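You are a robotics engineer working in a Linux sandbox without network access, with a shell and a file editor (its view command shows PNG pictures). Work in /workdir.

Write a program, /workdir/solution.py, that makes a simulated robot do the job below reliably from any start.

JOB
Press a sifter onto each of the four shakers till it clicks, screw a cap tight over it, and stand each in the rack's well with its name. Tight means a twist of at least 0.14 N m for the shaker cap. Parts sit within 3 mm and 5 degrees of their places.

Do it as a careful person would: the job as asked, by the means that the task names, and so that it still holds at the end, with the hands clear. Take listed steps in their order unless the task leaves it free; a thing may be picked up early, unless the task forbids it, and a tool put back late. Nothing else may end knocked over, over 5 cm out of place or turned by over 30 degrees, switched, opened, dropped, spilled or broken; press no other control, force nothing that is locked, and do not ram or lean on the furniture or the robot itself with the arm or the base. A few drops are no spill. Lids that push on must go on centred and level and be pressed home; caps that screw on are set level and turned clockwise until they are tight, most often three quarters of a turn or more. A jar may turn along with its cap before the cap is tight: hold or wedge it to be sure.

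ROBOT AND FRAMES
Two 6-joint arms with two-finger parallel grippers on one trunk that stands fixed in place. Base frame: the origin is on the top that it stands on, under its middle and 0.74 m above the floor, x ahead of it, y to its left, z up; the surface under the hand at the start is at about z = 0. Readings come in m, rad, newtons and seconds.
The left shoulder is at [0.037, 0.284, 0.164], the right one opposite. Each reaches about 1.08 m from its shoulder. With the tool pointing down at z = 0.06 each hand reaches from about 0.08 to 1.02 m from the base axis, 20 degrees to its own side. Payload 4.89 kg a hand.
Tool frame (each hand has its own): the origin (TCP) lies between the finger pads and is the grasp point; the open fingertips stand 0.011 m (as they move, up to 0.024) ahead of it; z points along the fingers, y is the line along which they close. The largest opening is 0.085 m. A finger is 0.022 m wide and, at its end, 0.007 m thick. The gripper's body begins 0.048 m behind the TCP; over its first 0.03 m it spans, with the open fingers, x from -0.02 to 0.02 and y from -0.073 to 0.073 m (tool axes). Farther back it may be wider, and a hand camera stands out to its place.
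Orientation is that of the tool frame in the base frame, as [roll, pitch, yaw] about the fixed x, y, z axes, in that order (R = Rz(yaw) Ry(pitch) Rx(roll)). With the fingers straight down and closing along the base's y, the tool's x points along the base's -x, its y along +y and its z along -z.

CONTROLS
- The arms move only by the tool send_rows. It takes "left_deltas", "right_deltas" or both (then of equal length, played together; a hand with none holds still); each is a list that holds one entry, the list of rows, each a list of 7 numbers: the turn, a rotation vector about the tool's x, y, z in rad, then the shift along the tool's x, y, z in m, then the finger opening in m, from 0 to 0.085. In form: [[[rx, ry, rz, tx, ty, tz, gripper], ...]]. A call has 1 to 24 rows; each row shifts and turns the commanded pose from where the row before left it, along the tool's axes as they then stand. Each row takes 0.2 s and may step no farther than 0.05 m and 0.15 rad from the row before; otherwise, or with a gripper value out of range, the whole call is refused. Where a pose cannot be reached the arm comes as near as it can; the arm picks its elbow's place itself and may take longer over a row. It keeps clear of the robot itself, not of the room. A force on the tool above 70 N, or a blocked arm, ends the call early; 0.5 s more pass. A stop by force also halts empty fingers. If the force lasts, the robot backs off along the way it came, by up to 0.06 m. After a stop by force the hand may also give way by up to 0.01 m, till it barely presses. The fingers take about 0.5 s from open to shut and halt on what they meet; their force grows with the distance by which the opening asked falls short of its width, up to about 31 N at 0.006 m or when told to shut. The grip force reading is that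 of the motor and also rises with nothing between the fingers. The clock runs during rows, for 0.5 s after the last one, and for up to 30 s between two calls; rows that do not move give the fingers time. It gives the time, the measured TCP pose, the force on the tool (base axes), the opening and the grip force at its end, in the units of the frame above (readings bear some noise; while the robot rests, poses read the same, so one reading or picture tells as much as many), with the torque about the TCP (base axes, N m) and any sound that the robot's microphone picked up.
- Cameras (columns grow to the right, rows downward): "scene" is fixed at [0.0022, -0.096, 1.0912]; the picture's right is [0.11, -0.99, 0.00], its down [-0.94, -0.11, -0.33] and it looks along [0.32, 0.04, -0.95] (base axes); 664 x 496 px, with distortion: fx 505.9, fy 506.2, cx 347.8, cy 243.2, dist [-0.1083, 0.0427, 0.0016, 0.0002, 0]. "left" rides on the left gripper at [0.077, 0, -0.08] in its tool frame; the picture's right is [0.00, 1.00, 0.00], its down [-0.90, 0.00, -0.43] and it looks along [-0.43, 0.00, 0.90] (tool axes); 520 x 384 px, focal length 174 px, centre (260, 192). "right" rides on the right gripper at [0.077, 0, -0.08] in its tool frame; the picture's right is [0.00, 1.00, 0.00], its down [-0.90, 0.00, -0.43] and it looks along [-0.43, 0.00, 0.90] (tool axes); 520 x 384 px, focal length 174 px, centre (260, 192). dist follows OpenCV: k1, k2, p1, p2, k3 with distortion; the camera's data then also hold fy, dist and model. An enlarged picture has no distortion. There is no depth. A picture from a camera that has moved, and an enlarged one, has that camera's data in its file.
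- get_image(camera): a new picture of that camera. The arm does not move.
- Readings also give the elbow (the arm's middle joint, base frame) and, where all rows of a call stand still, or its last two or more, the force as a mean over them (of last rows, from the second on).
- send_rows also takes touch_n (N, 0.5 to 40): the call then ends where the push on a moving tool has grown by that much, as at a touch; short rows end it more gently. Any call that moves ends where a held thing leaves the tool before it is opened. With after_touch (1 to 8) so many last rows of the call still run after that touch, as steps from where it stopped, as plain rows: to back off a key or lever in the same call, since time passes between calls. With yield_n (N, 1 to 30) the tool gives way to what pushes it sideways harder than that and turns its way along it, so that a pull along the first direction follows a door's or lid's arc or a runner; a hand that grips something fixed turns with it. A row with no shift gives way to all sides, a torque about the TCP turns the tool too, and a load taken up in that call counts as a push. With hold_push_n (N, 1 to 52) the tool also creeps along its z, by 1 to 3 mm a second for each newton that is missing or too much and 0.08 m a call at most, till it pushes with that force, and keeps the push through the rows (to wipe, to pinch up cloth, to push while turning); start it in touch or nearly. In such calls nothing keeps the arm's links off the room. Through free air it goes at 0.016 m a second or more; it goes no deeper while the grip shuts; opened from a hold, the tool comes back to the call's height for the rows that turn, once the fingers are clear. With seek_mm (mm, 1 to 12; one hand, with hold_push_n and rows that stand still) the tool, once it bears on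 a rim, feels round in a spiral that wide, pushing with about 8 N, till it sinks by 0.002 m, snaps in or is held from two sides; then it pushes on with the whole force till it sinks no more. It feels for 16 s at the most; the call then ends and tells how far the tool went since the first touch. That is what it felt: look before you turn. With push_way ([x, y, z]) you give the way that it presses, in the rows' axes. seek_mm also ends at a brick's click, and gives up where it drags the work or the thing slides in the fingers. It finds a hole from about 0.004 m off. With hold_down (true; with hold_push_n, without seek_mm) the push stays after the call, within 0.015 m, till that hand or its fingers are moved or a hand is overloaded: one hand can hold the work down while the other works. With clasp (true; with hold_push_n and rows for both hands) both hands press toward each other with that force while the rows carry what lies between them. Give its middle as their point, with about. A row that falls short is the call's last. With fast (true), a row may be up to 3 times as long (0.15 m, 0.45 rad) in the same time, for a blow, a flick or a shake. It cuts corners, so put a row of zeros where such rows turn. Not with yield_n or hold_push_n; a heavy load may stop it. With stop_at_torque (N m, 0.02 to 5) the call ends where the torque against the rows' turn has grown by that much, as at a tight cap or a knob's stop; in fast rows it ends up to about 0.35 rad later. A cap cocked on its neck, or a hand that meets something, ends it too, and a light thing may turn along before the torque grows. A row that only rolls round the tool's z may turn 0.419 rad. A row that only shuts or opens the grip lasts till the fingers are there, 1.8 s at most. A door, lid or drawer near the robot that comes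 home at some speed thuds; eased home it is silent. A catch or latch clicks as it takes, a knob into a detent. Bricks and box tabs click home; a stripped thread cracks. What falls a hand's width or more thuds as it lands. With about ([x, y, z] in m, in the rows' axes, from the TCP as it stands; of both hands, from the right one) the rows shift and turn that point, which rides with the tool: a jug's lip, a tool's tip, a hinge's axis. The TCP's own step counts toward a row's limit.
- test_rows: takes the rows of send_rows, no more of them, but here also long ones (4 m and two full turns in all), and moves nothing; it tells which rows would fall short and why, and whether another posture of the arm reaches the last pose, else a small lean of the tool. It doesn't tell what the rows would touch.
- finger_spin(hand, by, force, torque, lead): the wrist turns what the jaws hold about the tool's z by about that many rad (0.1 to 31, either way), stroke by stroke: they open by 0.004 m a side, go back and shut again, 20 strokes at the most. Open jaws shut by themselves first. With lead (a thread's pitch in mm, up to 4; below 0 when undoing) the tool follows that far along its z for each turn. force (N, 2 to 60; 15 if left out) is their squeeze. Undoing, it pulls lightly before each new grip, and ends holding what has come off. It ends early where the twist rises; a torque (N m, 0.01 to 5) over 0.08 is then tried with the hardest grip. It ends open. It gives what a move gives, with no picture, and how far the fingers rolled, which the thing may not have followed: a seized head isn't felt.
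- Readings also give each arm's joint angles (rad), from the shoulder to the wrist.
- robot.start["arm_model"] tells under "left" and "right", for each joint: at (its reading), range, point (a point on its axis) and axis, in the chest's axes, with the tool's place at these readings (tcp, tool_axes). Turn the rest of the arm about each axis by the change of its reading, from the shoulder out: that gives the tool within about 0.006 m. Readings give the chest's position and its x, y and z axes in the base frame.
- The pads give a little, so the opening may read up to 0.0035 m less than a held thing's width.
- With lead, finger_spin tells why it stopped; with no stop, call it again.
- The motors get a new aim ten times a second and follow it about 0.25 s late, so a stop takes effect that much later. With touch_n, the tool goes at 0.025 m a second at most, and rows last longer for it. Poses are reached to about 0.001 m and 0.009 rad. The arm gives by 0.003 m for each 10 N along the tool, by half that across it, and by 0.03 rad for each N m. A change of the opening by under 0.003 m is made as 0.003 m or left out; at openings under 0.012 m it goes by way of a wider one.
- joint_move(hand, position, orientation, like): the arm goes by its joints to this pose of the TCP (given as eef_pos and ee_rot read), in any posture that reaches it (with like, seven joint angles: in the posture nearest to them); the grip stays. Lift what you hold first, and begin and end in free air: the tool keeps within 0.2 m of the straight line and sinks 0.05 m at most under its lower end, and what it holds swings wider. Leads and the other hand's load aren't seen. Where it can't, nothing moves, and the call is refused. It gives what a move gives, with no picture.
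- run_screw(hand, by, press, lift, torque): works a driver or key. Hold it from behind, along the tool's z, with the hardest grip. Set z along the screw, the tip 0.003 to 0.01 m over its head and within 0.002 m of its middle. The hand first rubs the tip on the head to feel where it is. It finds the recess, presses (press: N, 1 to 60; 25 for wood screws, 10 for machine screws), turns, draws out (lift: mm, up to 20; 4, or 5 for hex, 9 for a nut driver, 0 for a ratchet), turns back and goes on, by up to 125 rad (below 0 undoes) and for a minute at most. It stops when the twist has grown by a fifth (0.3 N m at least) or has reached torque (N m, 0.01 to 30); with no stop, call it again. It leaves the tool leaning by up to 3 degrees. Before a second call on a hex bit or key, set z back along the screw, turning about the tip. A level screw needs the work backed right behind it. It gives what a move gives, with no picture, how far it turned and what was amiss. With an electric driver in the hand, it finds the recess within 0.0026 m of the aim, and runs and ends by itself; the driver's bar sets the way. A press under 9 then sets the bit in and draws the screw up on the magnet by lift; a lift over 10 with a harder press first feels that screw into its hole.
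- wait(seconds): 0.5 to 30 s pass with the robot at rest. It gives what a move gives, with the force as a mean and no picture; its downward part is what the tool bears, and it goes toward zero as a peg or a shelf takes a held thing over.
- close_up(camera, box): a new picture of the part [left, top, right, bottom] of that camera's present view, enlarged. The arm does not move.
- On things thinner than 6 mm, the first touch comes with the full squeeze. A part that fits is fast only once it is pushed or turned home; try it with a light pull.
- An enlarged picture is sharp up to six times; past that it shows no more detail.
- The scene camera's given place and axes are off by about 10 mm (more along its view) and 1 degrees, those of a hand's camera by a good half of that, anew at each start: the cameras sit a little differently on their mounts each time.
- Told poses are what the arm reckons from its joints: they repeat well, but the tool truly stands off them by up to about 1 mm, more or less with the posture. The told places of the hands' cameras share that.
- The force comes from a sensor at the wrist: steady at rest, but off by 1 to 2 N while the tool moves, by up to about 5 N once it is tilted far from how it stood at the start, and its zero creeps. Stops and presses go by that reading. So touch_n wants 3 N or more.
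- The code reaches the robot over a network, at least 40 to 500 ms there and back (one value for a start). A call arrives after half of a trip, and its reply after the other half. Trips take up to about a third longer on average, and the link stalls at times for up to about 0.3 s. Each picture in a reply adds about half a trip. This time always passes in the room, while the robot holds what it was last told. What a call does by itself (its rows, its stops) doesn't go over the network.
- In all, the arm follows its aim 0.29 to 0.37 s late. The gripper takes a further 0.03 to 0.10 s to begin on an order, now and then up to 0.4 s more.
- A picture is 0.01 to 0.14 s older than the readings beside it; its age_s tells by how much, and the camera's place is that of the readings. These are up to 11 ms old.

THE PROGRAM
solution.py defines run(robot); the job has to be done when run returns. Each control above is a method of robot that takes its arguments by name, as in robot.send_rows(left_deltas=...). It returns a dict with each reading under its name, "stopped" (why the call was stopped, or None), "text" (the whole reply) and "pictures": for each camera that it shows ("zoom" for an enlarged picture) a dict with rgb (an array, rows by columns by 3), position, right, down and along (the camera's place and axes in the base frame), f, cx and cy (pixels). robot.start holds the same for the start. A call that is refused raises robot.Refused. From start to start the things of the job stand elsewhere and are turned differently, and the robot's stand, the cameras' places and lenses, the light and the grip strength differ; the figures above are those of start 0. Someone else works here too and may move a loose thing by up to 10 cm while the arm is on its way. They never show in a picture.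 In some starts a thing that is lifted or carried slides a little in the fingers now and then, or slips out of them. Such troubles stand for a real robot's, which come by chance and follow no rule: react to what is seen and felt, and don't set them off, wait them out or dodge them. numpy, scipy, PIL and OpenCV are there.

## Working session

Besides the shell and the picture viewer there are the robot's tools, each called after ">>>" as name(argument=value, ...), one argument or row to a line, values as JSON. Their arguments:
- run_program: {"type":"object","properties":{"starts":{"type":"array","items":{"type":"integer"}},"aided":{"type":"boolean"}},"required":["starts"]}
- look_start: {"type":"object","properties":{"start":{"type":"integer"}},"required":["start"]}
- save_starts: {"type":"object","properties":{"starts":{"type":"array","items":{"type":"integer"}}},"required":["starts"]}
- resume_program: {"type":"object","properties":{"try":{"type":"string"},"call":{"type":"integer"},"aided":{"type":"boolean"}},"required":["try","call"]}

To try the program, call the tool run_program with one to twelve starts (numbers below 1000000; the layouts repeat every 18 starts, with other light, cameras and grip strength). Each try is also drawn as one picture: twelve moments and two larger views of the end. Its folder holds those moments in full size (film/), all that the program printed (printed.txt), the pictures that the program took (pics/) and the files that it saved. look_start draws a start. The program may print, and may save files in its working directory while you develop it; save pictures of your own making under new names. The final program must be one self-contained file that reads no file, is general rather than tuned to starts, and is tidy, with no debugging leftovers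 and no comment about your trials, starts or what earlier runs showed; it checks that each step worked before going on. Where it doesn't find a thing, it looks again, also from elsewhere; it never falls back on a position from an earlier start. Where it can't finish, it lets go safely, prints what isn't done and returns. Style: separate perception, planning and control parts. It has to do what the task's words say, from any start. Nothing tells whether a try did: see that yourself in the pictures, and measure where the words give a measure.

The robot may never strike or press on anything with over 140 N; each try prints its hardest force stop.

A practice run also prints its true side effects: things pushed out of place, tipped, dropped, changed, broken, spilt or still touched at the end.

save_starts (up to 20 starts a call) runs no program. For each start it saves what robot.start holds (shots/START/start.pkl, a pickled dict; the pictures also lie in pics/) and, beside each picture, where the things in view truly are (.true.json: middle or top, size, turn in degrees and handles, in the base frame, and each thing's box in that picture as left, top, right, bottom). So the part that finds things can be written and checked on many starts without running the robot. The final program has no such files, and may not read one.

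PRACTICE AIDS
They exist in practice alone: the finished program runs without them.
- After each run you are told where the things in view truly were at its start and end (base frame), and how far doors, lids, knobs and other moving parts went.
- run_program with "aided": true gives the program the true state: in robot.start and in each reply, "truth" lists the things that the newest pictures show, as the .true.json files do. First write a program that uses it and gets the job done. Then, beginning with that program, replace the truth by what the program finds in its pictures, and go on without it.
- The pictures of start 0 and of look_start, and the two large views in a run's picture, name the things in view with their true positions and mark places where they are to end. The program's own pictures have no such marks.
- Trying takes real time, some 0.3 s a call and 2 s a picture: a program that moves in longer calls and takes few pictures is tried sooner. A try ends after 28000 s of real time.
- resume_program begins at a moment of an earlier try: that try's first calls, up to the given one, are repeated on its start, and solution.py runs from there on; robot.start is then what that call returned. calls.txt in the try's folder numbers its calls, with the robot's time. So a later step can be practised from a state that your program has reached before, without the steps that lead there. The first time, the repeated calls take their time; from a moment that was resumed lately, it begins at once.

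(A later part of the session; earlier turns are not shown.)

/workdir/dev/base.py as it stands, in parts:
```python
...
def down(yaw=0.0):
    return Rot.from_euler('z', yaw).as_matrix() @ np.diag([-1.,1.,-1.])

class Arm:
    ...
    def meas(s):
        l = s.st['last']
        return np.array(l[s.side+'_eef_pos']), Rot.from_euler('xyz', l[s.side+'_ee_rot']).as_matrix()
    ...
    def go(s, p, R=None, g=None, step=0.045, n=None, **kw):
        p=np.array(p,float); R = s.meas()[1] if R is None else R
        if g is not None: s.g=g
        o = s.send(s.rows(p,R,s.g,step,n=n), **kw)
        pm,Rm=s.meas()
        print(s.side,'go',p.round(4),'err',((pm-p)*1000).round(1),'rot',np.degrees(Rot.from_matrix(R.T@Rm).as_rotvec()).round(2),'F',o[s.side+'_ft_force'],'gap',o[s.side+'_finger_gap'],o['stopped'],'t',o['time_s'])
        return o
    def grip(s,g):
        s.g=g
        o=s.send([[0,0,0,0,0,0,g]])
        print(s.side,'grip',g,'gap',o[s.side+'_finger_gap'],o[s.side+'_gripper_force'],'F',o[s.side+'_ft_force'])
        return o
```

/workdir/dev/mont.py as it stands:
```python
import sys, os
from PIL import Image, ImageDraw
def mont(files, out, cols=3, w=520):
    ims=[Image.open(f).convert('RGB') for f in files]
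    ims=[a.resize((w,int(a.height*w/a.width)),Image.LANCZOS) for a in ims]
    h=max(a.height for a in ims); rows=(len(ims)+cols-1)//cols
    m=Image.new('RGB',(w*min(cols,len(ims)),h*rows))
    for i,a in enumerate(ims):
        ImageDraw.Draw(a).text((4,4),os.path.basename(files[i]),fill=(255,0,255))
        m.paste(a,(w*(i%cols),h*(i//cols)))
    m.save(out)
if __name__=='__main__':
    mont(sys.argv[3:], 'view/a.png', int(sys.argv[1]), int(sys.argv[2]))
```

View /workdir/runs/004_start0/film.png

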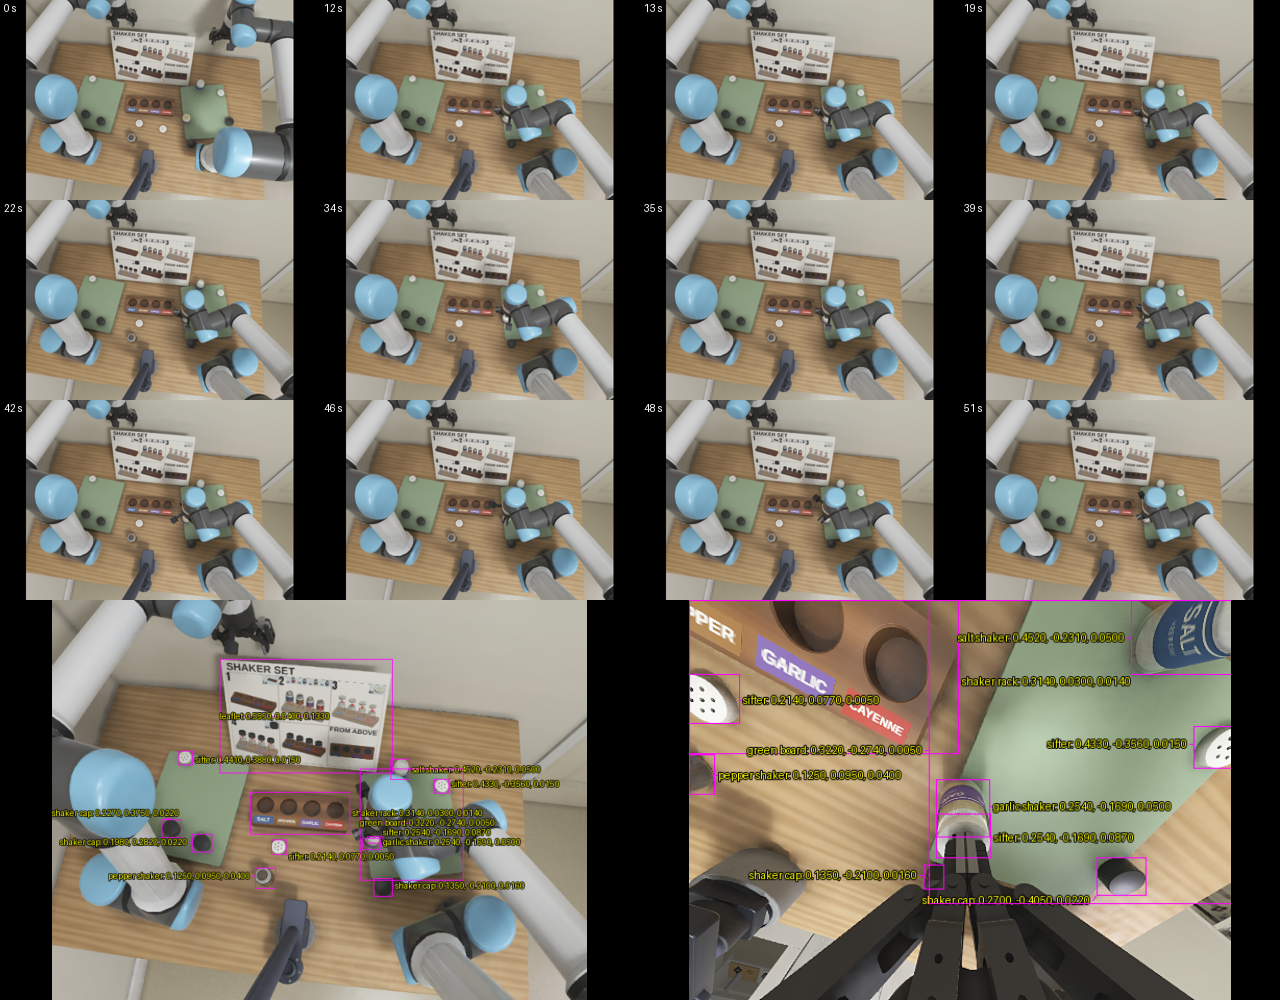

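```bash
cd /workdir
cat dev/base.py > solution.py; cat >> solution.py <<'EOF'
import cv2
def proj(p,X):
    d=np.asarray(X)-p['position']; c=np.array([d@p['right'],d@p['down'],d@p['along']])
    u,_=cv2.projectPoints(c.reshape(1,3),np.zeros(3),np.zeros(3),np.array([[p['f'],0,p['cx']],[0,p.get('fy',p['f']),p['cy']],[0,0,1]]),np.array(p.get('dist',[0,0,0,0,0]),float))
    return u.ravel()
def zoom(robot,X,w=130):
    u=proj(robot.start['pictures']['scene'],X)
    robot.close_up(camera='scene',box=[int(u[0]-w/2),int(u[1]-w*.375),int(u[0]+w/2),int(u[1]+w*.375)])
def run(robot):
    st={'last':robot.start}
    L,R=Arm(robot,'left',st),Arm(robot,'right',st)
    zoom(robot,[0,0,0.1],150)
    P=[0.42,-0.55,0.35]
    R.go(P,down(-0.46))
    zoom(robot,np.add(P,[0,0,0.07]))
    R.go(P,down(-0.46+np.pi/2))
    zoom(robot,np.add(P,[0,0,0.07]))
    R.grip(0.045)
    zoom(robot,np.add(P,[0,0,0.07]))
    R.grip(0.0)
    zoom(robot,np.add(P,[0,0,0.07]))
    R.grip(0.085)
    R.go([0.4,-0.3,0.35],down())
    def t(name,p,Rm):
        p0,R0=R.meas()
        rows=[[*Rot.from_matrix(R0.T@Rm).as_rotvec(),*(R0.T@(np.array(p)-p0)),0.06]]
        o=robot.test_rows(right_deltas=[[[float(x) for x in r] for r in rows]])
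        print(name,p,repr(o['text']),[k for k in o if k!='text'])
    t('ok',[0.35,-0.3,0.05],down())
    t('near',[0.27,-0.405,0.03],down())
    t('near yaw',[0.27,-0.405,0.03],down(2.5))
    t('pole',[0.0,0.0,0.1],down())
    t('pole2',[0.06,-0.05,0.03],down())
    t('other',[0.55,-0.02,0.35],down())
    t('table',[0.35,-0.3,-0.05],down())
    t('far',[0.16,0.49,0.05],down(1.5))
EOF
```

```text
(no output)
```

>>> run_program(
  starts=[9],
)

```text
start 9: the program ran to its end; ended at 14 s after 19 calls; force stops 0; side effects: none; picture: runs/005_start9/film.png
truly, at the start (base frame, m): shaker rack middle [0.37, -0.037, 0.014], turned -76.0 degrees; salt shaker middle [0.435, -0.288, 0.05], turned -114.0 degrees; pepper shaker middle [0.232, -0.113, 0.04], turned 139.0 degrees; garlic shaker middle [0.203, -0.451, 0.04], turned -9.0 degrees; cayenne shaker middle [0.463, 0.214, 0.05], turned -82.0 degrees; sifter middle [0.36, -0.47, 0.015], turned -84.0 degrees; shaker cap middle [0.249, -0.263, 0.012], turned 161.0 degrees; sifter middle [0.525, 0.32, 0.012], turned 85.0 degrees; shaker cap middle [0.427, 0.323, 0.022], turned 136.0 degrees; sifter middle [0.199, -0.35, 0.013], turned -85.0 degrees; shaker cap middle [0.545, -0.338, 0.012], turned 35.0 degrees; sifter middle [0.153, 0.147, 0.005], turned -30.0 degrees; shaker cap middle [0.266, 0.439, 0.017], turned -136.0 degrees; leaflet middle [0.604, -0.046, 0.133], turned -91.0 degrees; green board middle [0.372, -0.387, 0.005], turned -75.0 degrees
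truly, at the end (base frame, m): shaker rack middle [0.37, -0.037, 0.014], turned -76.0 degrees; salt shaker middle [0.435, -0.288, 0.05], turned -114.0 degrees; pepper shaker middle [0.232, -0.113, 0.04], turned 139.0 degrees; garlic shaker middle [0.203, -0.451, 0.04], turned -9.0 degrees; cayenne shaker middle [0.463, 0.214, 0.05], turned -82.0 degrees; sifter middle [0.36, -0.47, 0.015], turned -84.0 degrees; shaker cap middle [0.249, -0.263, 0.012], turned 161.0 degrees; sifter middle [0.525, 0.32, 0.012], turned 85.0 degrees; shaker cap middle [0.427, 0.323, 0.022], turned 136.0 degrees; sifter middle [0.199, -0.35, 0.013], turned -85.0 degrees; shaker cap middle [0.545, -0.338, 0.012], turned 35.0 degrees; sifter middle [0.153, 0.147, 0.005], turned -30.0 degrees; leaflet middle [0.604, -0.046, 0.133], turned -91.0 degrees; green board middle [0.372, -0.387, 0.005], turned -75.0 degrees
right go [ 0.42 -0.55  0.35] err [ 0.2 -0.2 -0.2] rot [-0.09 -0.11  0.09] F [-0.3, 0.3, -0.5] gap 0.0853 None t 1.8
right go [ 0.42 -0.55  0.35] err [0.1 0.3 0.3] rot [ 0.02  0.17 -0.16] F [0.4, 0.5, -0.5] gap 0.0853 None t 5.2
right grip 0.045 gap 0.0452 0.1 F [-0.1, 0.4, -0.5]
right grip 0.0 gap 0.0 32.6 F [-0.2, 0.2, 0.0]
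right grip 0.085 gap 0.0853 0.0 F [0.0, 0.3, -0.5]
right go [ 0.4  -0.3   0.35] err [0.4 0.  0. ] rot [0.02 0.   0.21] F [0.2, -0.3, -0.2] gap 0.0853 None t 12.8
ok [0.35, -0.3, 0.05] 'every row is in reach' ['stopped', 'every row is in reach', 'pictures']
near [0.27, -0.405, 0.03] "right hand would fall short: row 1 (row 1: the arm would meet the robot's body; short by 0.03 m and 0.0 rad; no clear posture reaches the last pose from here; it does with the tool turned by [-0.192, 0.192, 0.0] rad about the base axes)" ['stopped', 'right hand would fall short', 'pictures']
near yaw [0.27, -0.405, 0.03] "right hand would fall short: row 1 (row 1: the arm would meet the robot's body; short by 0.029 m and 0.192 rad; another posture of the arm reaches the last pose)" ['stopped', 'right hand would fall short', 'pictures']
pole [0.0, 0.0, 0.1] "right hand would fall short: row 1 (row 1: the arm would meet the robot's body; short by 0.058 m and 0.0 rad; no clear posture reaches the last pose from here)" ['stopped', 'right hand would fall short', 'pictures']
pole2 [0.06, -0.05, 0.03] "right hand would fall short: row 1 (row 1: the arm would meet the robot's body; short by 0.011 m and 0.0 rad; no clear posture reaches the last pose from here)" ['stopped', 'right hand would fall short', 'pictures']
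other [0.55, -0.02, 0.35] 'right hand would fall short: row 1 (row 1: the arm would meet the other arm; short by 0.074 m and 0.0 rad; no clear posture reaches the last pose from here; it does with the tool turned by [0.367, 0.367, 0.0] rad about the base axes)' ['stopped', 'right hand would fall short', 'pictures']
table [0.35, -0.3, -0.05] 'every row is in reach' ['stopped', 'every row is in reach', 'pictures']
far [0.16, 0.49, 0.05] 'right hand would fall short: row 1 (row 1: the arm would meet the other arm; short by 0.159 m and 0.262 rad; no clear posture reaches the last pose from here)' ['stopped', 'right hand would fall short', 'pictures']
```

```bash
cd /workdir && cat > dev/gridview.py <<'EOF'
import json,sys,numpy as np,cv2
def load(f):
    p=json.load(open(f.replace('.png','.json'))); 
    for k in ('position','right','down','along'): p[k]=np.array(p[k])
    p['rgb']=cv2.imread(f)[:,:,::-1].copy(); return p
def proj(p,X):
    d=np.atleast_2d(X)-p['position']; c=np.stack([d@p['right'],d@p['down'],d@p['along']],-1)
    u,_=cv2.projectPoints(c,np.zeros(3),np.zeros(3),np.array([[p['f'],0,p['cx']],[0,p.get('fy',p['f']),p['cy']],[0,0,1]]),np.array(p.get('dist',[0,0,0,0,0]),float))
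    return u.reshape(-1,2)
def plane(p,O,a,b,ra,rb,res=0.0005):
    A,B=np.meshgrid(np.arange(ra[0],ra[1],res),np.arange(rb[1],rb[0],-res))
    u=proj(p,(np.array(O)+A[...,None]*np.array(a)+B[...,None]*np.array(b)).reshape(-1,3)).astype(np.float32).reshape(*A.shape,2)
    im=cv2.remap(p['rgb'],u[...,0],u[...,1],cv2.INTER_CUBIC)
    im=(255*(im/255.)**0.6).astype(np.uint8)
    for v in np.arange(np.ceil(ra[0]/.02)*.02,ra[1],.02):
        x=int((v-ra[0])/res); cv2.line(im,(x,0),(x,im.shape[0]),(255,255,0) if abs(v)<1e-6 else (0,160,255),1); cv2.putText(im,f'{v*100:.0f}',(x+2,12),0,.4,(255,0,0))
    for v in np.arange(np.ceil(rb[0]/.02)*.02,rb[1],.02):
        y=int((rb[1]-v)/res); cv2.line(im,(0,y),(im.shape[1],y),(255,255,0) if abs(v)<1e-6 else (0,160,255),1); cv2.putText(im,f'{v*100:.0f}',(2,y-2),0,.4,(255,0,0))
    return im
EOF
ls runs/005_start9/pics/*zoom.png; python3 - <<'EOF'
import sys,glob; sys.path.insert(0,'dev')
from gridview import *
fs=sorted(glob.glob('runs/005_start9/pics/*zoom.png'))
a=[np.cos(-.46),np.sin(-.46),0]
ims=[plane(load(f),[0.42,-0.55,0.35],a,[0,0,1],(-.13,.09) if i==0 else (-.09,.09),(-.05,.22)) for i,f in enumerate(fs[1:])]
top=np.hstack(ims)
b=plane(load(fs[0]),[0,0,0],[1,0,0],[0,0,1],(-.2,.15),(-.03,.24))
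b=np.hstack([b,np.zeros((b.shape[0],top.shape[1]-b.shape[1],3),np.uint8)])
cv2.imwrite('view/a.png',np.vstack([top,b])[:,:,::-1])
EOF
```

```text
runs/005_start9/pics/001_zoom.png
runs/005_start9/pics/003_zoom.png
runs/005_start9/pics/006_zoom.png
runs/005_start9/pics/008_zoom.png
runs/005_start9/pics/010_zoom.png
```

View /workdir/view/a.png

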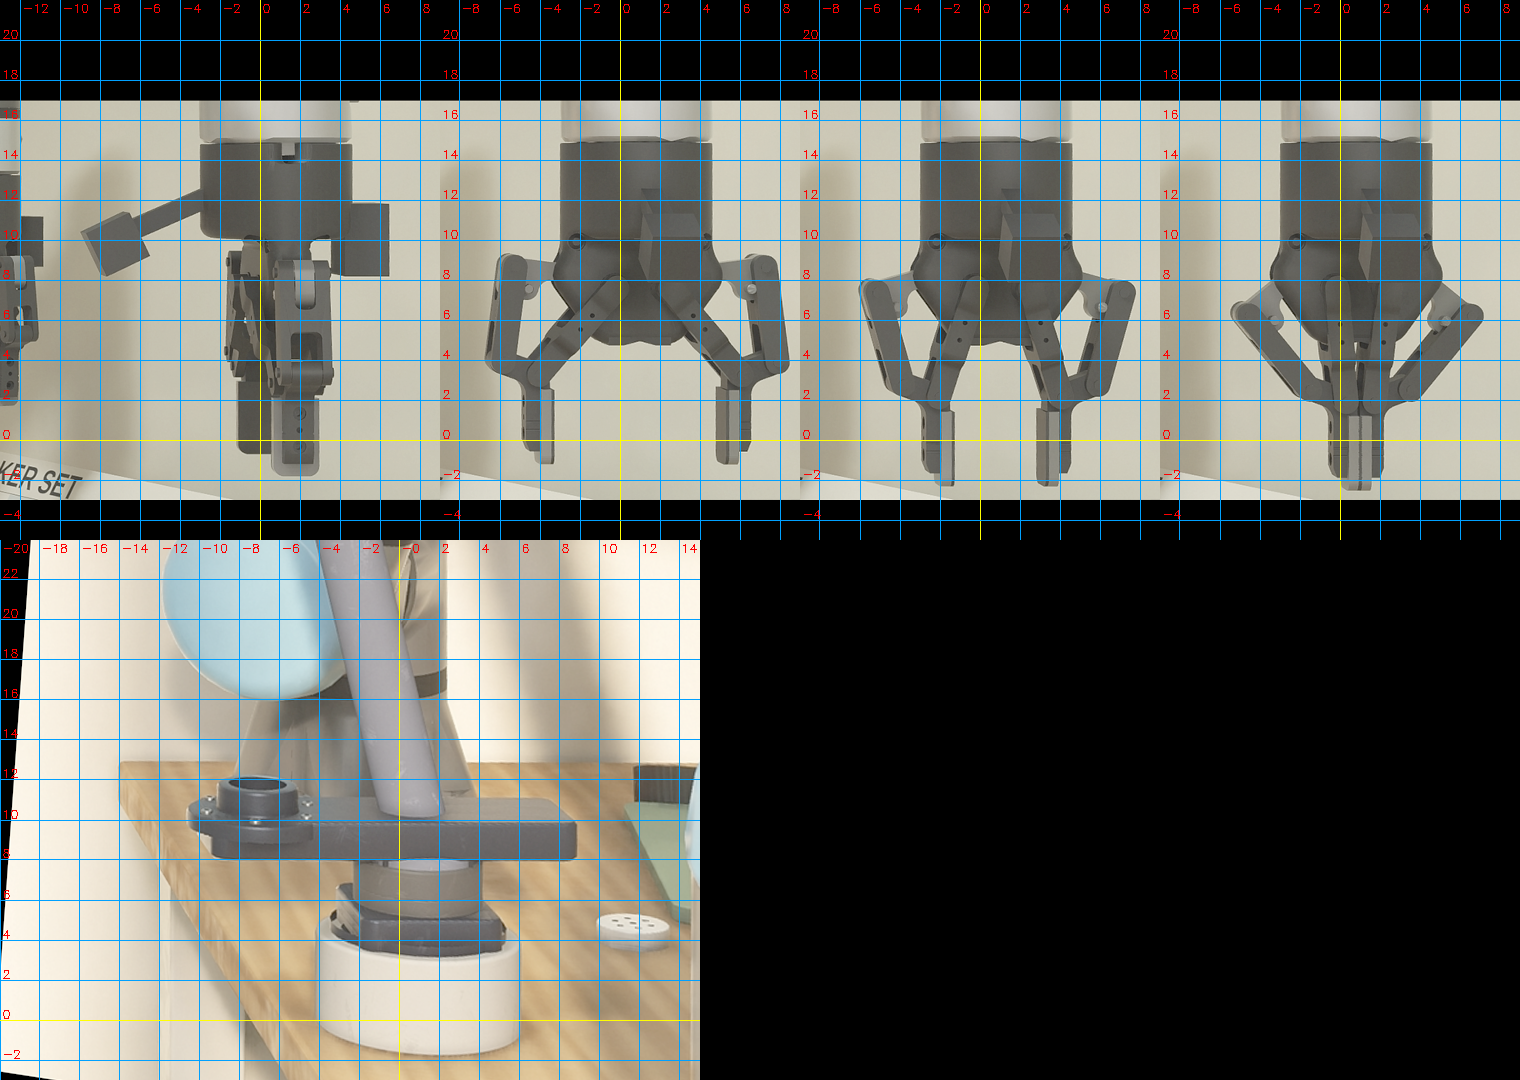

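```bash
cd /workdir
cat > dev/p0_head.py <<'EOF'
"""Assemble the shaker set: sifter on, cap screwed tight, shaker into its well.

Parts of the program:
  model       sizes of the things, arm kinematics and body shapes
  perception  finding and measuring things with the hand cameras
  planning    collision checks, grasps, free spots and paths
  control     moves, grips and touches of the two arms
  job         the steps of the job, each with its check
"""
import itertools
import math
from dataclasses import dataclass, field

import cv2
import numpy as np
from scipy import ndimage
from scipy.optimize import least_squares
from scipy.spatial.transform import Rotation

EOF
cat > dev/p1_model.py <<'EOF'

# ============================================================================
# Model
# ============================================================================

SIDES = ("left", "right")
UP = np.array([0.0, 0.0, 1.0])
FULL_OPEN = 0.085
BOARD = 0.010
RADIUS = {"shaker": 0.022, "sifter": 0.019, "cap": 0.0225}
HEIGHT = {"shaker": 0.080, "sifter": 0.010, "cap": 0.023}


def unit(v):
    v = np.asarray(v, float)
    return v / np.linalg.norm(v, axis=-1, keepdims=True)


def turn(vector):
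    return Rotation.from_rotvec(vector).as_matrix()


def turn_vector(matrix):
    return Rotation.from_matrix(matrix).as_rotvec()


def heading(angle):
    return np.array([math.cos(angle), math.sin(angle), 0.0])


def angle_between(a, b):
    return math.acos(np.clip(unit(a) @ unit(b), -1, 1))


def across(axis):
    """Two unit vectors at right angles to the axis; the first is level."""
    first = np.cross(UP, axis)
    first = unit(first) if np.linalg.norm(first) > 1e-6 else np.array([0.0, 1.0, 0.0])
    return first, np.cross(axis, first)


def frame(rotation=np.eye(3), position=(0, 0, 0)):
    pose = np.eye(4)
    pose[:3, :3], pose[:3, 3] = rotation, position
    return pose


def tool_axes(along, closing):
    return np.column_stack([np.cross(closing, along), closing, along])


def pointing_down(yaw):
    return turn(UP * yaw) @ np.diag([-1.0, 1.0, -1.0])


def shifted(pose, shift):
    return frame(pose[:3, :3], pose[:3, 3] + shift)


def apply(pose, points):
    return np.asarray(points) @ pose[:3, :3].T + pose[:3, 3]


def between(start, end, step=0.01, step_turn=0.05):
    """Poses along the straight way from start to end, the start left out."""
    spin = turn_vector(start[:3, :3].T @ end[:3, :3])
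    shift = end[:3, 3] - start[:3, 3]
    count = max(1, math.ceil(np.linalg.norm(shift) / step), math.ceil(np.linalg.norm(spin) / step_turn))
    share = np.arange(1, count + 1)[:, None] / count
    poses = np.tile(np.eye(4), (count, 1, 1))
    poses[:, :3, :3] = start[:3, :3] @ turn(share * spin)
    poses[:, :3, 3] = start[:3, 3] + share * shift
    return poses


def fingertip(gap):
    """How far the fingertips stand ahead of the TCP at an opening."""
    return float(np.interp(gap, [0, 0.02, 0.04, 0.06, 0.075, 0.085],
                           [0.0245, 0.0242, 0.0223, 0.0186, 0.0145, 0.011]))


def hand_spheres(gap):
    """Spheres (x, y, z, radius) that cover the hand, in the tool frame."""
    tip, half = fingertip(gap), gap / 2
    knuckle = (0.052 + 0.14 * gap, -0.062 - 0.22 * gap)
    spheres = [(0, 0, -0.072, 0.026), (0, 0, -0.115, 0.040), (0, 0, -0.15, 0.040),
               (0.081, 0, -0.098, 0.021), (0.053, 0, -0.113, 0.012), (-0.040, 0, -0.100, 0.026)]
    for side in (-1, 1):
        spheres.append((0, side * 0.022, -0.082, 0.025))
        for x in (-0.0075, 0, 0.0075):
            spheres.append((x, side * (half + 0.0035), tip - 0.0035, 0.0036))
        for x in (-0.005, 0.005):
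            spheres += [(x, side * (half + 0.007), tip - back, 0.007) for back in (0.013, 0.025, 0.037)]
        wrist = np.array([half + 0.021, tip - 0.051])
        for share, x in itertools.product((0, 0.5, 1), (-0.006, 0.006)):
            y, z = wrist + share * (np.array(knuckle) - wrist)
            spheres.append((x, side * y, z, 0.013))
    return np.array(spheres)


class Kinematics:
    """One six-joint arm with its elbow up. The left arm mirrors the right one."""

    LINK_RADII = np.array([0.076, 0.062, 0.060, 0.052, 0.058, 0.040, 0.041, 0.041, 0.041])

    def __init__(self, side, model, chest):
        real = [0, 1, 3, 4, 5, 6]
        points = np.array(model["point"])[real] + chest
        lift_axis = np.array(model["axis"][1])
        self.mirror = np.array([1.0, -1.0 if side == "left" else 1.0, 1.0])
        self.base = points[0]
        self.limits = np.array(model["range"])[real]
        sideways = np.abs((points - self.base) @ lift_axis)
        self.shoulder_offset, self.elbow_offset, self.wrist_offset = sideways[[1, 2, 4]]
        flat = points - np.outer((points - self.base) @ lift_axis, lift_axis)
        self.upper, self.fore = np.linalg.norm(np.diff(flat[1:4], axis=0), axis=1)
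        wrist_axis = np.array(model["axis"][4])
        self.wrist = abs((points[5] - points[4]) @ wrist_axis)
        self.hand = np.linalg.norm(np.array(model["tcp"]) + chest - points[4] - self.wrist * unit(
            wrist_axis * np.sign((points[5] - points[4]) @ wrist_axis)))

    @staticmethod
    def _plane(swing):
        zero = np.zeros_like(swing)
        return (np.stack([np.cos(swing), np.sin(swing), zero], -1),
                np.stack([-np.sin(swing), np.cos(swing), zero], -1))

    @staticmethod
    def _wrist_axes(ahead, aside, pitch, bend):
        pitch, bend = pitch[:, None], bend[:, None]
        outward = np.cos(pitch) * ahead - np.sin(pitch) * UP
        under = -np.sin(pitch) * ahead - np.cos(pitch) * UP
        return (-outward, np.sin(bend) * aside - np.cos(bend) * under,
                np.sin(bend) * under + np.cos(bend) * aside)

    def forward(self, joints):
        """Tool poses and the end points of the link capsules for rows of joint angles."""
        q = np.atleast_2d(joints)
        ahead, aside = self._plane(q[:, 0])
        x, y, z = self._wrist_axes(ahead, aside, q[:, 1] + q[:, 2] - q[:, 3], q[:, 4])
        lift, bent, roll = q[:, 1:2], q[:, 1:2] + q[:, 2:3], q[:, 5:6]
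        upper = np.sin(lift) * ahead + np.cos(lift) * UP
        elbow = self.upper * upper
        wrist = elbow + self.fore * (np.sin(bent) * ahead + np.cos(bent) * UP)
        shoulder, inner = self.shoulder_offset * aside, self.elbow_offset * aside
        bend = wrist + self.wrist_offset * aside
        centre = bend - self.wrist * x
        floor = np.zeros_like(ahead) - self.base[2] * UP
        links = [(floor, floor + 0.02 * UP), (floor + 0.06 * UP, 0.02 * UP + 0 * floor),
                 (0.04 * aside, shoulder + 0.02 * aside), (shoulder, shoulder + elbow),
                 (elbow + inner + 0.02 * aside, elbow + shoulder + 0.01 * aside),
                 (elbow + inner, wrist + inner), (wrist - 0.015 * aside, bend),
                 (bend + 0.02 * x, centre), (centre - 0.02 * z, centre + 0.07 * z)]
        poses = np.tile(np.eye(4), (len(q), 1, 1))
        axes = np.stack([np.cos(roll) * x + np.sin(roll) * y, np.cos(roll) * y - np.sin(roll) * x, z], -1)
        poses[:, :3, :3] = axes * np.outer(self.mirror, self.mirror)
        poses[:, :3, 3] = (centre + self.hand * z) * self.mirror + self.base
        return poses, np.array(links).transpose(2, 0, 1, 3) * self.mirror + self.base

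    def inverse(self, poses):
        """Joint angles for tool poses; NaN where out of reach or near a singular posture."""
        poses = np.reshape(poses, (-1, 4, 4))
        axes = poses[:, :3, :3] * np.outer(self.mirror, self.mirror)
        tool_x, tool_z = axes[:, :, 0], axes[:, :, 2]
        centre = (poses[:, :3, 3] - self.base) * self.mirror - self.hand * tool_z
        radius = np.hypot(centre[:, 0], centre[:, 1])
        with np.errstate(invalid="ignore", divide="ignore"):
            swing = np.arctan2(centre[:, 1], centre[:, 0]) - np.arcsin(self.wrist_offset / radius)
            ahead, aside = self._plane(swing)
            bend = np.arccos(np.sum(tool_z * aside, 1))
            pitch = np.arctan2(-np.sum(tool_z * ahead, 1), -tool_z[:, 2])
            x, y, _ = self._wrist_axes(ahead, aside, pitch, bend)
            roll = np.arctan2(np.sum(tool_x * y, 1), np.sum(tool_x * x, 1))
            out = np.sum(centre * ahead, 1) - self.wrist * np.cos(pitch)
            rise = centre[:, 2] + self.wrist * np.sin(pitch)
            elbow = np.arccos((out ** 2 + rise ** 2 - self.upper ** 2 - self.fore ** 2)
                              / (2 * self.upper * self.fore))
            lift = np.arctan2(out, rise) - np.arctan2(self.fore * np.sin(elbow),
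                                                     self.upper + self.fore * np.cos(elbow))
            q = np.stack([swing, lift, elbow, lift + elbow - pitch, bend, roll], 1)
            good = (np.all((q > self.limits[:, 0] + 0.04) & (q < self.limits[:, 1] - 0.04), 1)
                    & (elbow > 0.35) & (np.sin(bend) > 0.3) & (radius > self.wrist_offset + 0.04))
        q[~good] = np.nan
        return q

EOF
python3 - <<'EOF'
import pickle
exec(open('dev/p0_head.py').read()+open('dev/p1_model.py').read())
for s in (0,5,9,16):
    st=pickle.load(open(f'shots/{s}/start.pkl','rb'))
    for side in SIDES:
        k=Kinematics(side,st['arm_model'][side],np.array(st['chest position']))
        q=np.delete(st[side+'_joint angles'],2)
        P,l=k.forward(q)
        T=frame(Rotation.from_euler('xyz',st[side+'_ee_rot']).as_matrix(),st[side+'_eef_pos'])
        print(s,side,(P[0,:3,3]-T[:3,3]).round(4),turn_vector(P[0,:3,:3].T@T[:3,:3]).round(3),(k.inverse(T)[0]-q).round(3),np.round([k.upper,k.fore,k.wrist,k.hand,k.shoulder_offset,k.elbow_offset,k.wrist_offset],4))
q=np.random.uniform([-1,-.5,1,1,.6,-3],[1,.5,2,2.5,2.5,3],(5,6)); print(np.abs(k.inverse(k.forward(q)[0])-q).max())
EOF
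```

```text
0 left [-0.0981  0.0161 -0.0191] [-0.001  0.002  0.001] [-0.     0.25  -0.408 -0.16   0.    -0.001] [0.425  0.392  0.     0.2619 0.138  0.007  0.134 ]
0 right [-0.1003  0.001  -0.0203] [-0.001 -0.003 -0.   ] [ 0.     0.234 -0.312 -0.075 -0.001 -0.   ] [0.425  0.3919 0.     0.2618 0.138  0.007  0.134 ]
5 left [-0.0284 -0.0963 -0.0204] [-0.001 -0.001 -0.001] [ 0.     0.24  -0.242  0.    -0.     0.001] [0.425 0.392 0.    0.262 0.138 0.007 0.134]
5 right [-0.0974 -0.0231 -0.0203] [-0.    -0.001  0.   ] [-0.001  0.235 -0.335 -0.098 -0.    -0.   ] [4.250e-01 3.920e-01 1.000e-04 2.618e-01 1.380e-01 7.000e-03 1.340e-01]
9 left [-0.0871  0.0487 -0.0203] [ 0.001 -0.002  0.001] [-0.001  0.31  -0.538 -0.226  0.    -0.002] [4.251e-01 3.919e-01 2.000e-04 2.619e-01 1.380e-01 7.000e-03 1.340e-01]
9 right [-0.085   0.0516 -0.0195] [-0.001 -0.    -0.   ] [ 0.001  0.239 -0.241 -0.002 -0.001  0.001] [4.250e-01 3.920e-01 1.000e-04 2.619e-01 1.380e-01 7.000e-03 1.340e-01]
16 left [-0.0767  0.0637 -0.0198] [0.001 0.    0.   ] [ 0.     0.249 -0.361 -0.111 -0.001 -0.   ] [0.425  0.392  0.     0.2619 0.138  0.007  0.134 ]
16 right [-0.0809  0.0588 -0.0202] [-0.    -0.003 -0.002] [ 0.     0.239 -0.239  0.003 -0.002 -0.001] [4.251e-01 3.920e-01 1.000e-04 2.618e-01 1.380e-01 7.000e-03 1.340e-01]
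6.661338147750939e-16
```

```bash
cd /workdir && python3 - <<'EOF'
s=open('dev/p1_model.py').read()
a=s.index('        wrist_axis = np.array(model["axis"][4])'); b=s.index('    @staticmethod\n    def _plane')
s=s[:a]+'''        self.wrist = abs((points[5] - points[4]) @ model["axis"][5])
        self.hand = abs((model["tcp"] + chest - points[4]) @ model["axis"][6])

'''+s[b:]
open('dev/p1_model.py','w').write(s)
EOF
cat > dev/selfcol.py <<'EOF'
def to_segments(points, ends):
    """Distances from points (n, p, 3) to segments (n or 1, s, 2, 3), as (n, p, s)."""
    start, span = ends[:, None, :, 0], ends[:, None, :, 1] - ends[:, None, :, 0]
    offset = points[:, :, None] - start
    share = np.clip(np.sum(offset * span, -1) / np.sum(span * span, -1), 0, 1)
    return np.linalg.norm(offset - share[..., None] * span, axis=-1)
def selfclear(k,q,gap):
    P,l=k.forward(q)
    hs=hand_spheres(gap)
    pts=np.einsum('nij,pj->npi',P[:,:3,:3],hs[:,:3])+P[:,None,:3,3]
    d=to_segments(pts,l[:,:6])-hs[None,:,3,None]-k.LINK_RADII[:6]
    w=np.concatenate([l[:,6:,0],l[:,6:,1],l[:,6:].mean(2)],1)
    d2=to_segments(w,l[:,:4])-0.041-k.LINK_RADII[:4]
    return d.min(1),d2.min(1)
EOF
cat dev/p0_head.py dev/p1_model.py dev/selfcol.py > solution.py; cat >> solution.py <<'EOF'
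def run(robot):
    import pickle
    st=robot.start; rng=np.random.default_rng(0)
    k=Kinematics('right',st['arm_model']['right'],np.array(st['chest position']))
    q0=np.delete(st['right_joint angles'],2); T0=frame(Rotation.from_euler('xyz',st['right_ee_rot']).as_matrix(),st['right_eef_pos'])
    print(k.forward(q0)[0][0]-T0)
    out=[]
    while len(out)<160:
        a=rng.uniform(-1,1.7); r=rng.uniform(0.11,0.27)
        R=turn(heading(rng.uniform(-4,4))*rng.uniform(0,0.8))@pointing_down(rng.uniform(-3.14,3.14))
        T=frame(R,np.array([0.06,-0.42,rng.uniform(0.02,0.15)])+r*heading(a))
        q=k.inverse(T)[0]
        if np.isnan(q[0]): continue
        d,d2=selfclear(k,q,0.06)
        if not -0.02<min(d.min(),d2.min())<0.04: continue
        qv=q.copy(); qv[1:5]=[-0.1,1.7,1.6,1.57]
        Q=np.vstack([np.linspace(q0,qv,7)[1:],np.linspace(qv,q,13)[1:]])
        d,d2=selfclear(k,Q,0.06)
        P=k.forward(Q)[0]; rows=[]; C=T0
        for N in P:
            D=np.linalg.inv(C)@N; rows.append([*map(float,turn_vector(D[:3,:3])),*map(float,D[:3,3]),0.06]); C=N
        try: o=robot.test_rows(right_deltas=[rows])
        except robot.Refused as e: print(e); continue
        out.append((q,d.min(0),d2.min(0),o['text']))
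    pickle.dump(out,open('selftest.pkl','wb'))
EOF
```

```text
(no output)
```

>>> run_program(
  starts=[5],
)

```text
start 5: the program ran to its end; ended at 16 s after 160 calls; force stops 0; side effects: none; picture: runs/006_start5/film.png
truly, at the start (base frame, m): shaker rack middle [0.382, 0.144, 0.014], turned -112.0 degrees; salt shaker middle [0.148, -0.183, 0.022], turned 112.0 degrees; pepper shaker middle [0.16, 0.611, 0.022], turned -104.0 degrees; garlic shaker middle [0.439, -0.05, 0.05], turned -124.0 degrees; cayenne shaker middle [0.367, 0.592, 0.05], turned 80.0 degrees; sifter middle [0.556, -0.223, 0.014], turned 93.0 degrees; shaker cap middle [0.178, -0.062, 0.012], turned 6.0 degrees; sifter middle [0.243, 0.021, 0.005], turned 24.0 degrees; shaker cap middle [0.242, 0.185, 0.012], turned -66.0 degrees; sifter middle [0.312, -0.366, 0.012], turned -146.0 degrees; shaker cap middle [0.304, -0.283, 0.022], turned 162.0 degrees; sifter middle [0.222, 0.544, 0.015], turned -123.0 degrees; shaker cap middle [0.211, 0.323, 0.012], turned 83.0 degrees; green board middle [0.377, -0.193, 0.005], turned -67.0 degrees; green board middle [0.34, 0.471, 0.005], turned -101.0 degrees; leaflet middle [0.605, 0.14, 0.133], turned -90.0 degrees
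truly, at the end (base frame, m): shaker rack middle [0.382, 0.144, 0.014], turned -112.0 degrees; salt shaker middle [0.148, -0.183, 0.022], turned 112.0 degrees; pepper shaker middle [0.16, 0.611, 0.022], turned -104.0 degrees; garlic shaker middle [0.439, -0.05, 0.05], turned -124.0 degrees; cayenne shaker middle [0.367, 0.592, 0.05], turned 80.0 degrees; sifter middle [0.556, -0.223, 0.014], turned 93.0 degrees; shaker cap middle [0.178, -0.062, 0.012], turned 6.0 degrees; sifter middle [0.243, 0.021, 0.005], turned 24.0 degrees; shaker cap middle [0.242, 0.185, 0.012], turned -66.0 degrees; sifter middle [0.312, -0.366, 0.012], turned -146.0 degrees; shaker cap middle [0.304, -0.283, 0.022], turned 162.0 degrees; sifter middle [0.222, 0.544, 0.015], turned -123.0 degrees; shaker cap middle [0.211, 0.323, 0.012], turned 83.0 degrees; green board middle [0.377, -0.193, 0.005], turned -67.0 degrees; green board middle [0.34, 0.471, 0.005], turned -101.0 degrees; leaflet middle [0.605, 0.14, 0.133], turned -90.0 degrees
[[-7.48337180e-07 -4.06446565e-04 -9.79444445e-04 -2.85660011e-04]
 [-4.07228848e-04 -6.47864123e-07 -3.74743435e-04  2.83153505e-04]
 [ 9.80026376e-04 -3.73597605e-04 -1.56222338e-06 -3.05462807e-04]
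 [ 0.00000000e+00  0.00000000e+00  0.00000000e+00  0.00000000e+00]]
```

```bash
cd /workdir; python3 - <<'EOF'
import pickle,numpy as np,re
o=pickle.load(open('runs/006_start5/selftest.pkl','rb'))
o.sort(key=lambda e:min(e[1].min(),e[2].min()))
s=''
for q,d,d2,t in o:
    m=min(d.min(),d2.min()); w=('h%d'%d.argmin()) if d.min()<d2.min() else 'w%d'%d2.argmin()
    ok='every row' in t
    s+=f"{m*1000:.0f}{w}{'' if ok else '!'+re.findall(r'row [0-9]+: ([^;]*)',t)[-1][-8:]+re.findall(r'short by ([0-9.]*)',t)[-1]}  "
print(s)
EOF
```

```text
-17h2!t's body0.004  -17h2!t's body0.005  -15h2!t's body0.028  -15h2!t's body0.013  -15h2!t's body0.017  -15h2!t's body0.009  -14h2!t's body0.024  -14h2!t's body0.007  -13h2!t's body0.028  -11h2!t's body0.008  -11h2!t's body0.009  -10h2!t's body0.019  -10h2!t's body0.024  -7h2!t's body0.027  -7h2!t's body0.044  -5h2!t's body0.03  -5h2!t's body0.012  -5h2!t's body0.032  -5h2!t's body0.026  -3h2!t's body0.026  -3h2!t's body0.033  -3h2!t's body0.028  -3h2!t's body0.014  -2h2!t's body0.022  -1h2!t's body0.023  0h2!t's body0.016  2h2!t's body0.024  4h2!t's body0.031  4h2!t's body0.014  4h0!t's body0.033  4h1!t's body0.03  5h2!t's body0.01  6h2!t's body0.008  6h2!t's body0.022  6h2!t's body0.026  6h2!t's body0.027  6h2!t's body0.018  7h2!t's body0.029  7h2!t's body0.033  8h0!t's body0.016  9h2!t's body0.025  10h2!t's body0.006  10h2!t's body0.026  10h2!t's body0.036  11h2!t's body0.012  11h2!t's body0.01  12h1!t's body0.015  12h2!t's body0.022  12w3!t's body0.017  13h2!t's body0.009  13h2!t's body0.008  13w1!t's body0.019  13w3!t's body0.021  14w3!t's body0.019  14h2!t's body0.024  14h2!t's body0.007  14h2!t's body0.023  14h2!t's body0.02  15h2!t's body0.015  15w3!t's body0.066  15h5  16h2  17w1!t's body0.02  17h1!t's body0.006  18h2!t's body0.004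  18h2  18w3!t's body0.013  18w1!t's body0.02  19h2  19h2!t's body0.007  19h2!t's body0.014  20h1  20h2  21h2  21h2  21h5  21h2!t's body0.015  21h2!t's body0.008  21w3!t's body0.009  22w1!t's body0.013  22h2  22w3!t's body0.013  22w3!t's body0.009  22h5  23w1!t's body0.013  23w3!t's body0.006  23h2!t's body0.003  23h2  24h2  25h2  25h2  25h2  25h2  26w3!t's body0.008  26h2!t's body0.005  26h2  26h2!t's body0.011  26h2!t's body0.011  26w3!t's body0.004  26h2  26h2!t's body0.007  26h2!t's body0.008  27h2!t's body0.009  27w3  27h2!t's body0.011  27h2  27h2  27h2!t's body0.009  28h2  29w3  29h2!t's body0.015  30h2!t's body0.007  30h2  30h2  30h5  30h2  31h2  31h2!t's body0.01  31h2  31h2  32h5  32w1!t's body0.004  32w3!t's body0.003  33w3  33w3  34w3  34w3  34h2  35h2  35h2  35h2  35h2  36h2  36h0  36h2  36h2  36h2  36h2  37h2  37h2  38h2  38h2  38h2  38h2  38h2  38h2  38h2  38w3  38w3  38h5  39w3  39h1  39w3  39h2  39w3  39h2  39h2  40w3  40h2  40w1  
```

```bash
cd /workdir
python3 - <<'EOF'
import sys,glob,json; sys.path.insert(0,'dev')
from gridview import *
def ortho(s):
    p=load(f'shots/{s}/pics/000_scene.png'); res=0.003
    Y,X=np.meshgrid(np.arange(1.0,-1.0,-res),np.arange(0.95,-0.25,-res))
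    u=proj(p,np.stack([X,Y,0*X],-1).reshape(-1,3)).astype(np.float32).reshape(*X.shape,2)
    im=cv2.remap(p['rgb'],u[...,0],u[...,1],cv2.INTER_LINEAR)
    for v in np.arange(-1,1.01,.1):
        x=int((1.0-v)/res); cv2.line(im,(x,0),(x,8),(255,0,0),1); cv2.line(im,(x,190),(x,200),(255,0,0),1); cv2.putText(im,f'{v*10:.0f}',(x-5,20),0,.4,(255,0,0))
        y=int((.95-v)/res); cv2.line(im,(0,y),(8,y),(255,0,0),1); cv2.line(im,(500,y),(510,y),(255,0,0),1); cv2.putText(im,f'{v*10:.0f}',(10,y+4),0,.4,(255,0,0))
    cv2.putText(im,str(s),(320,390),0,.8,(0,0,255),2)
    return im
cv2.imwrite('view/a.png',np.vstack([np.hstack([ortho(0),ortho(1)]),np.hstack([ortho(5),ortho(17)]),np.hstack([ortho(13),ortho(12)])])[:,:,::-1])
EOF
```

```text
(no output)
```

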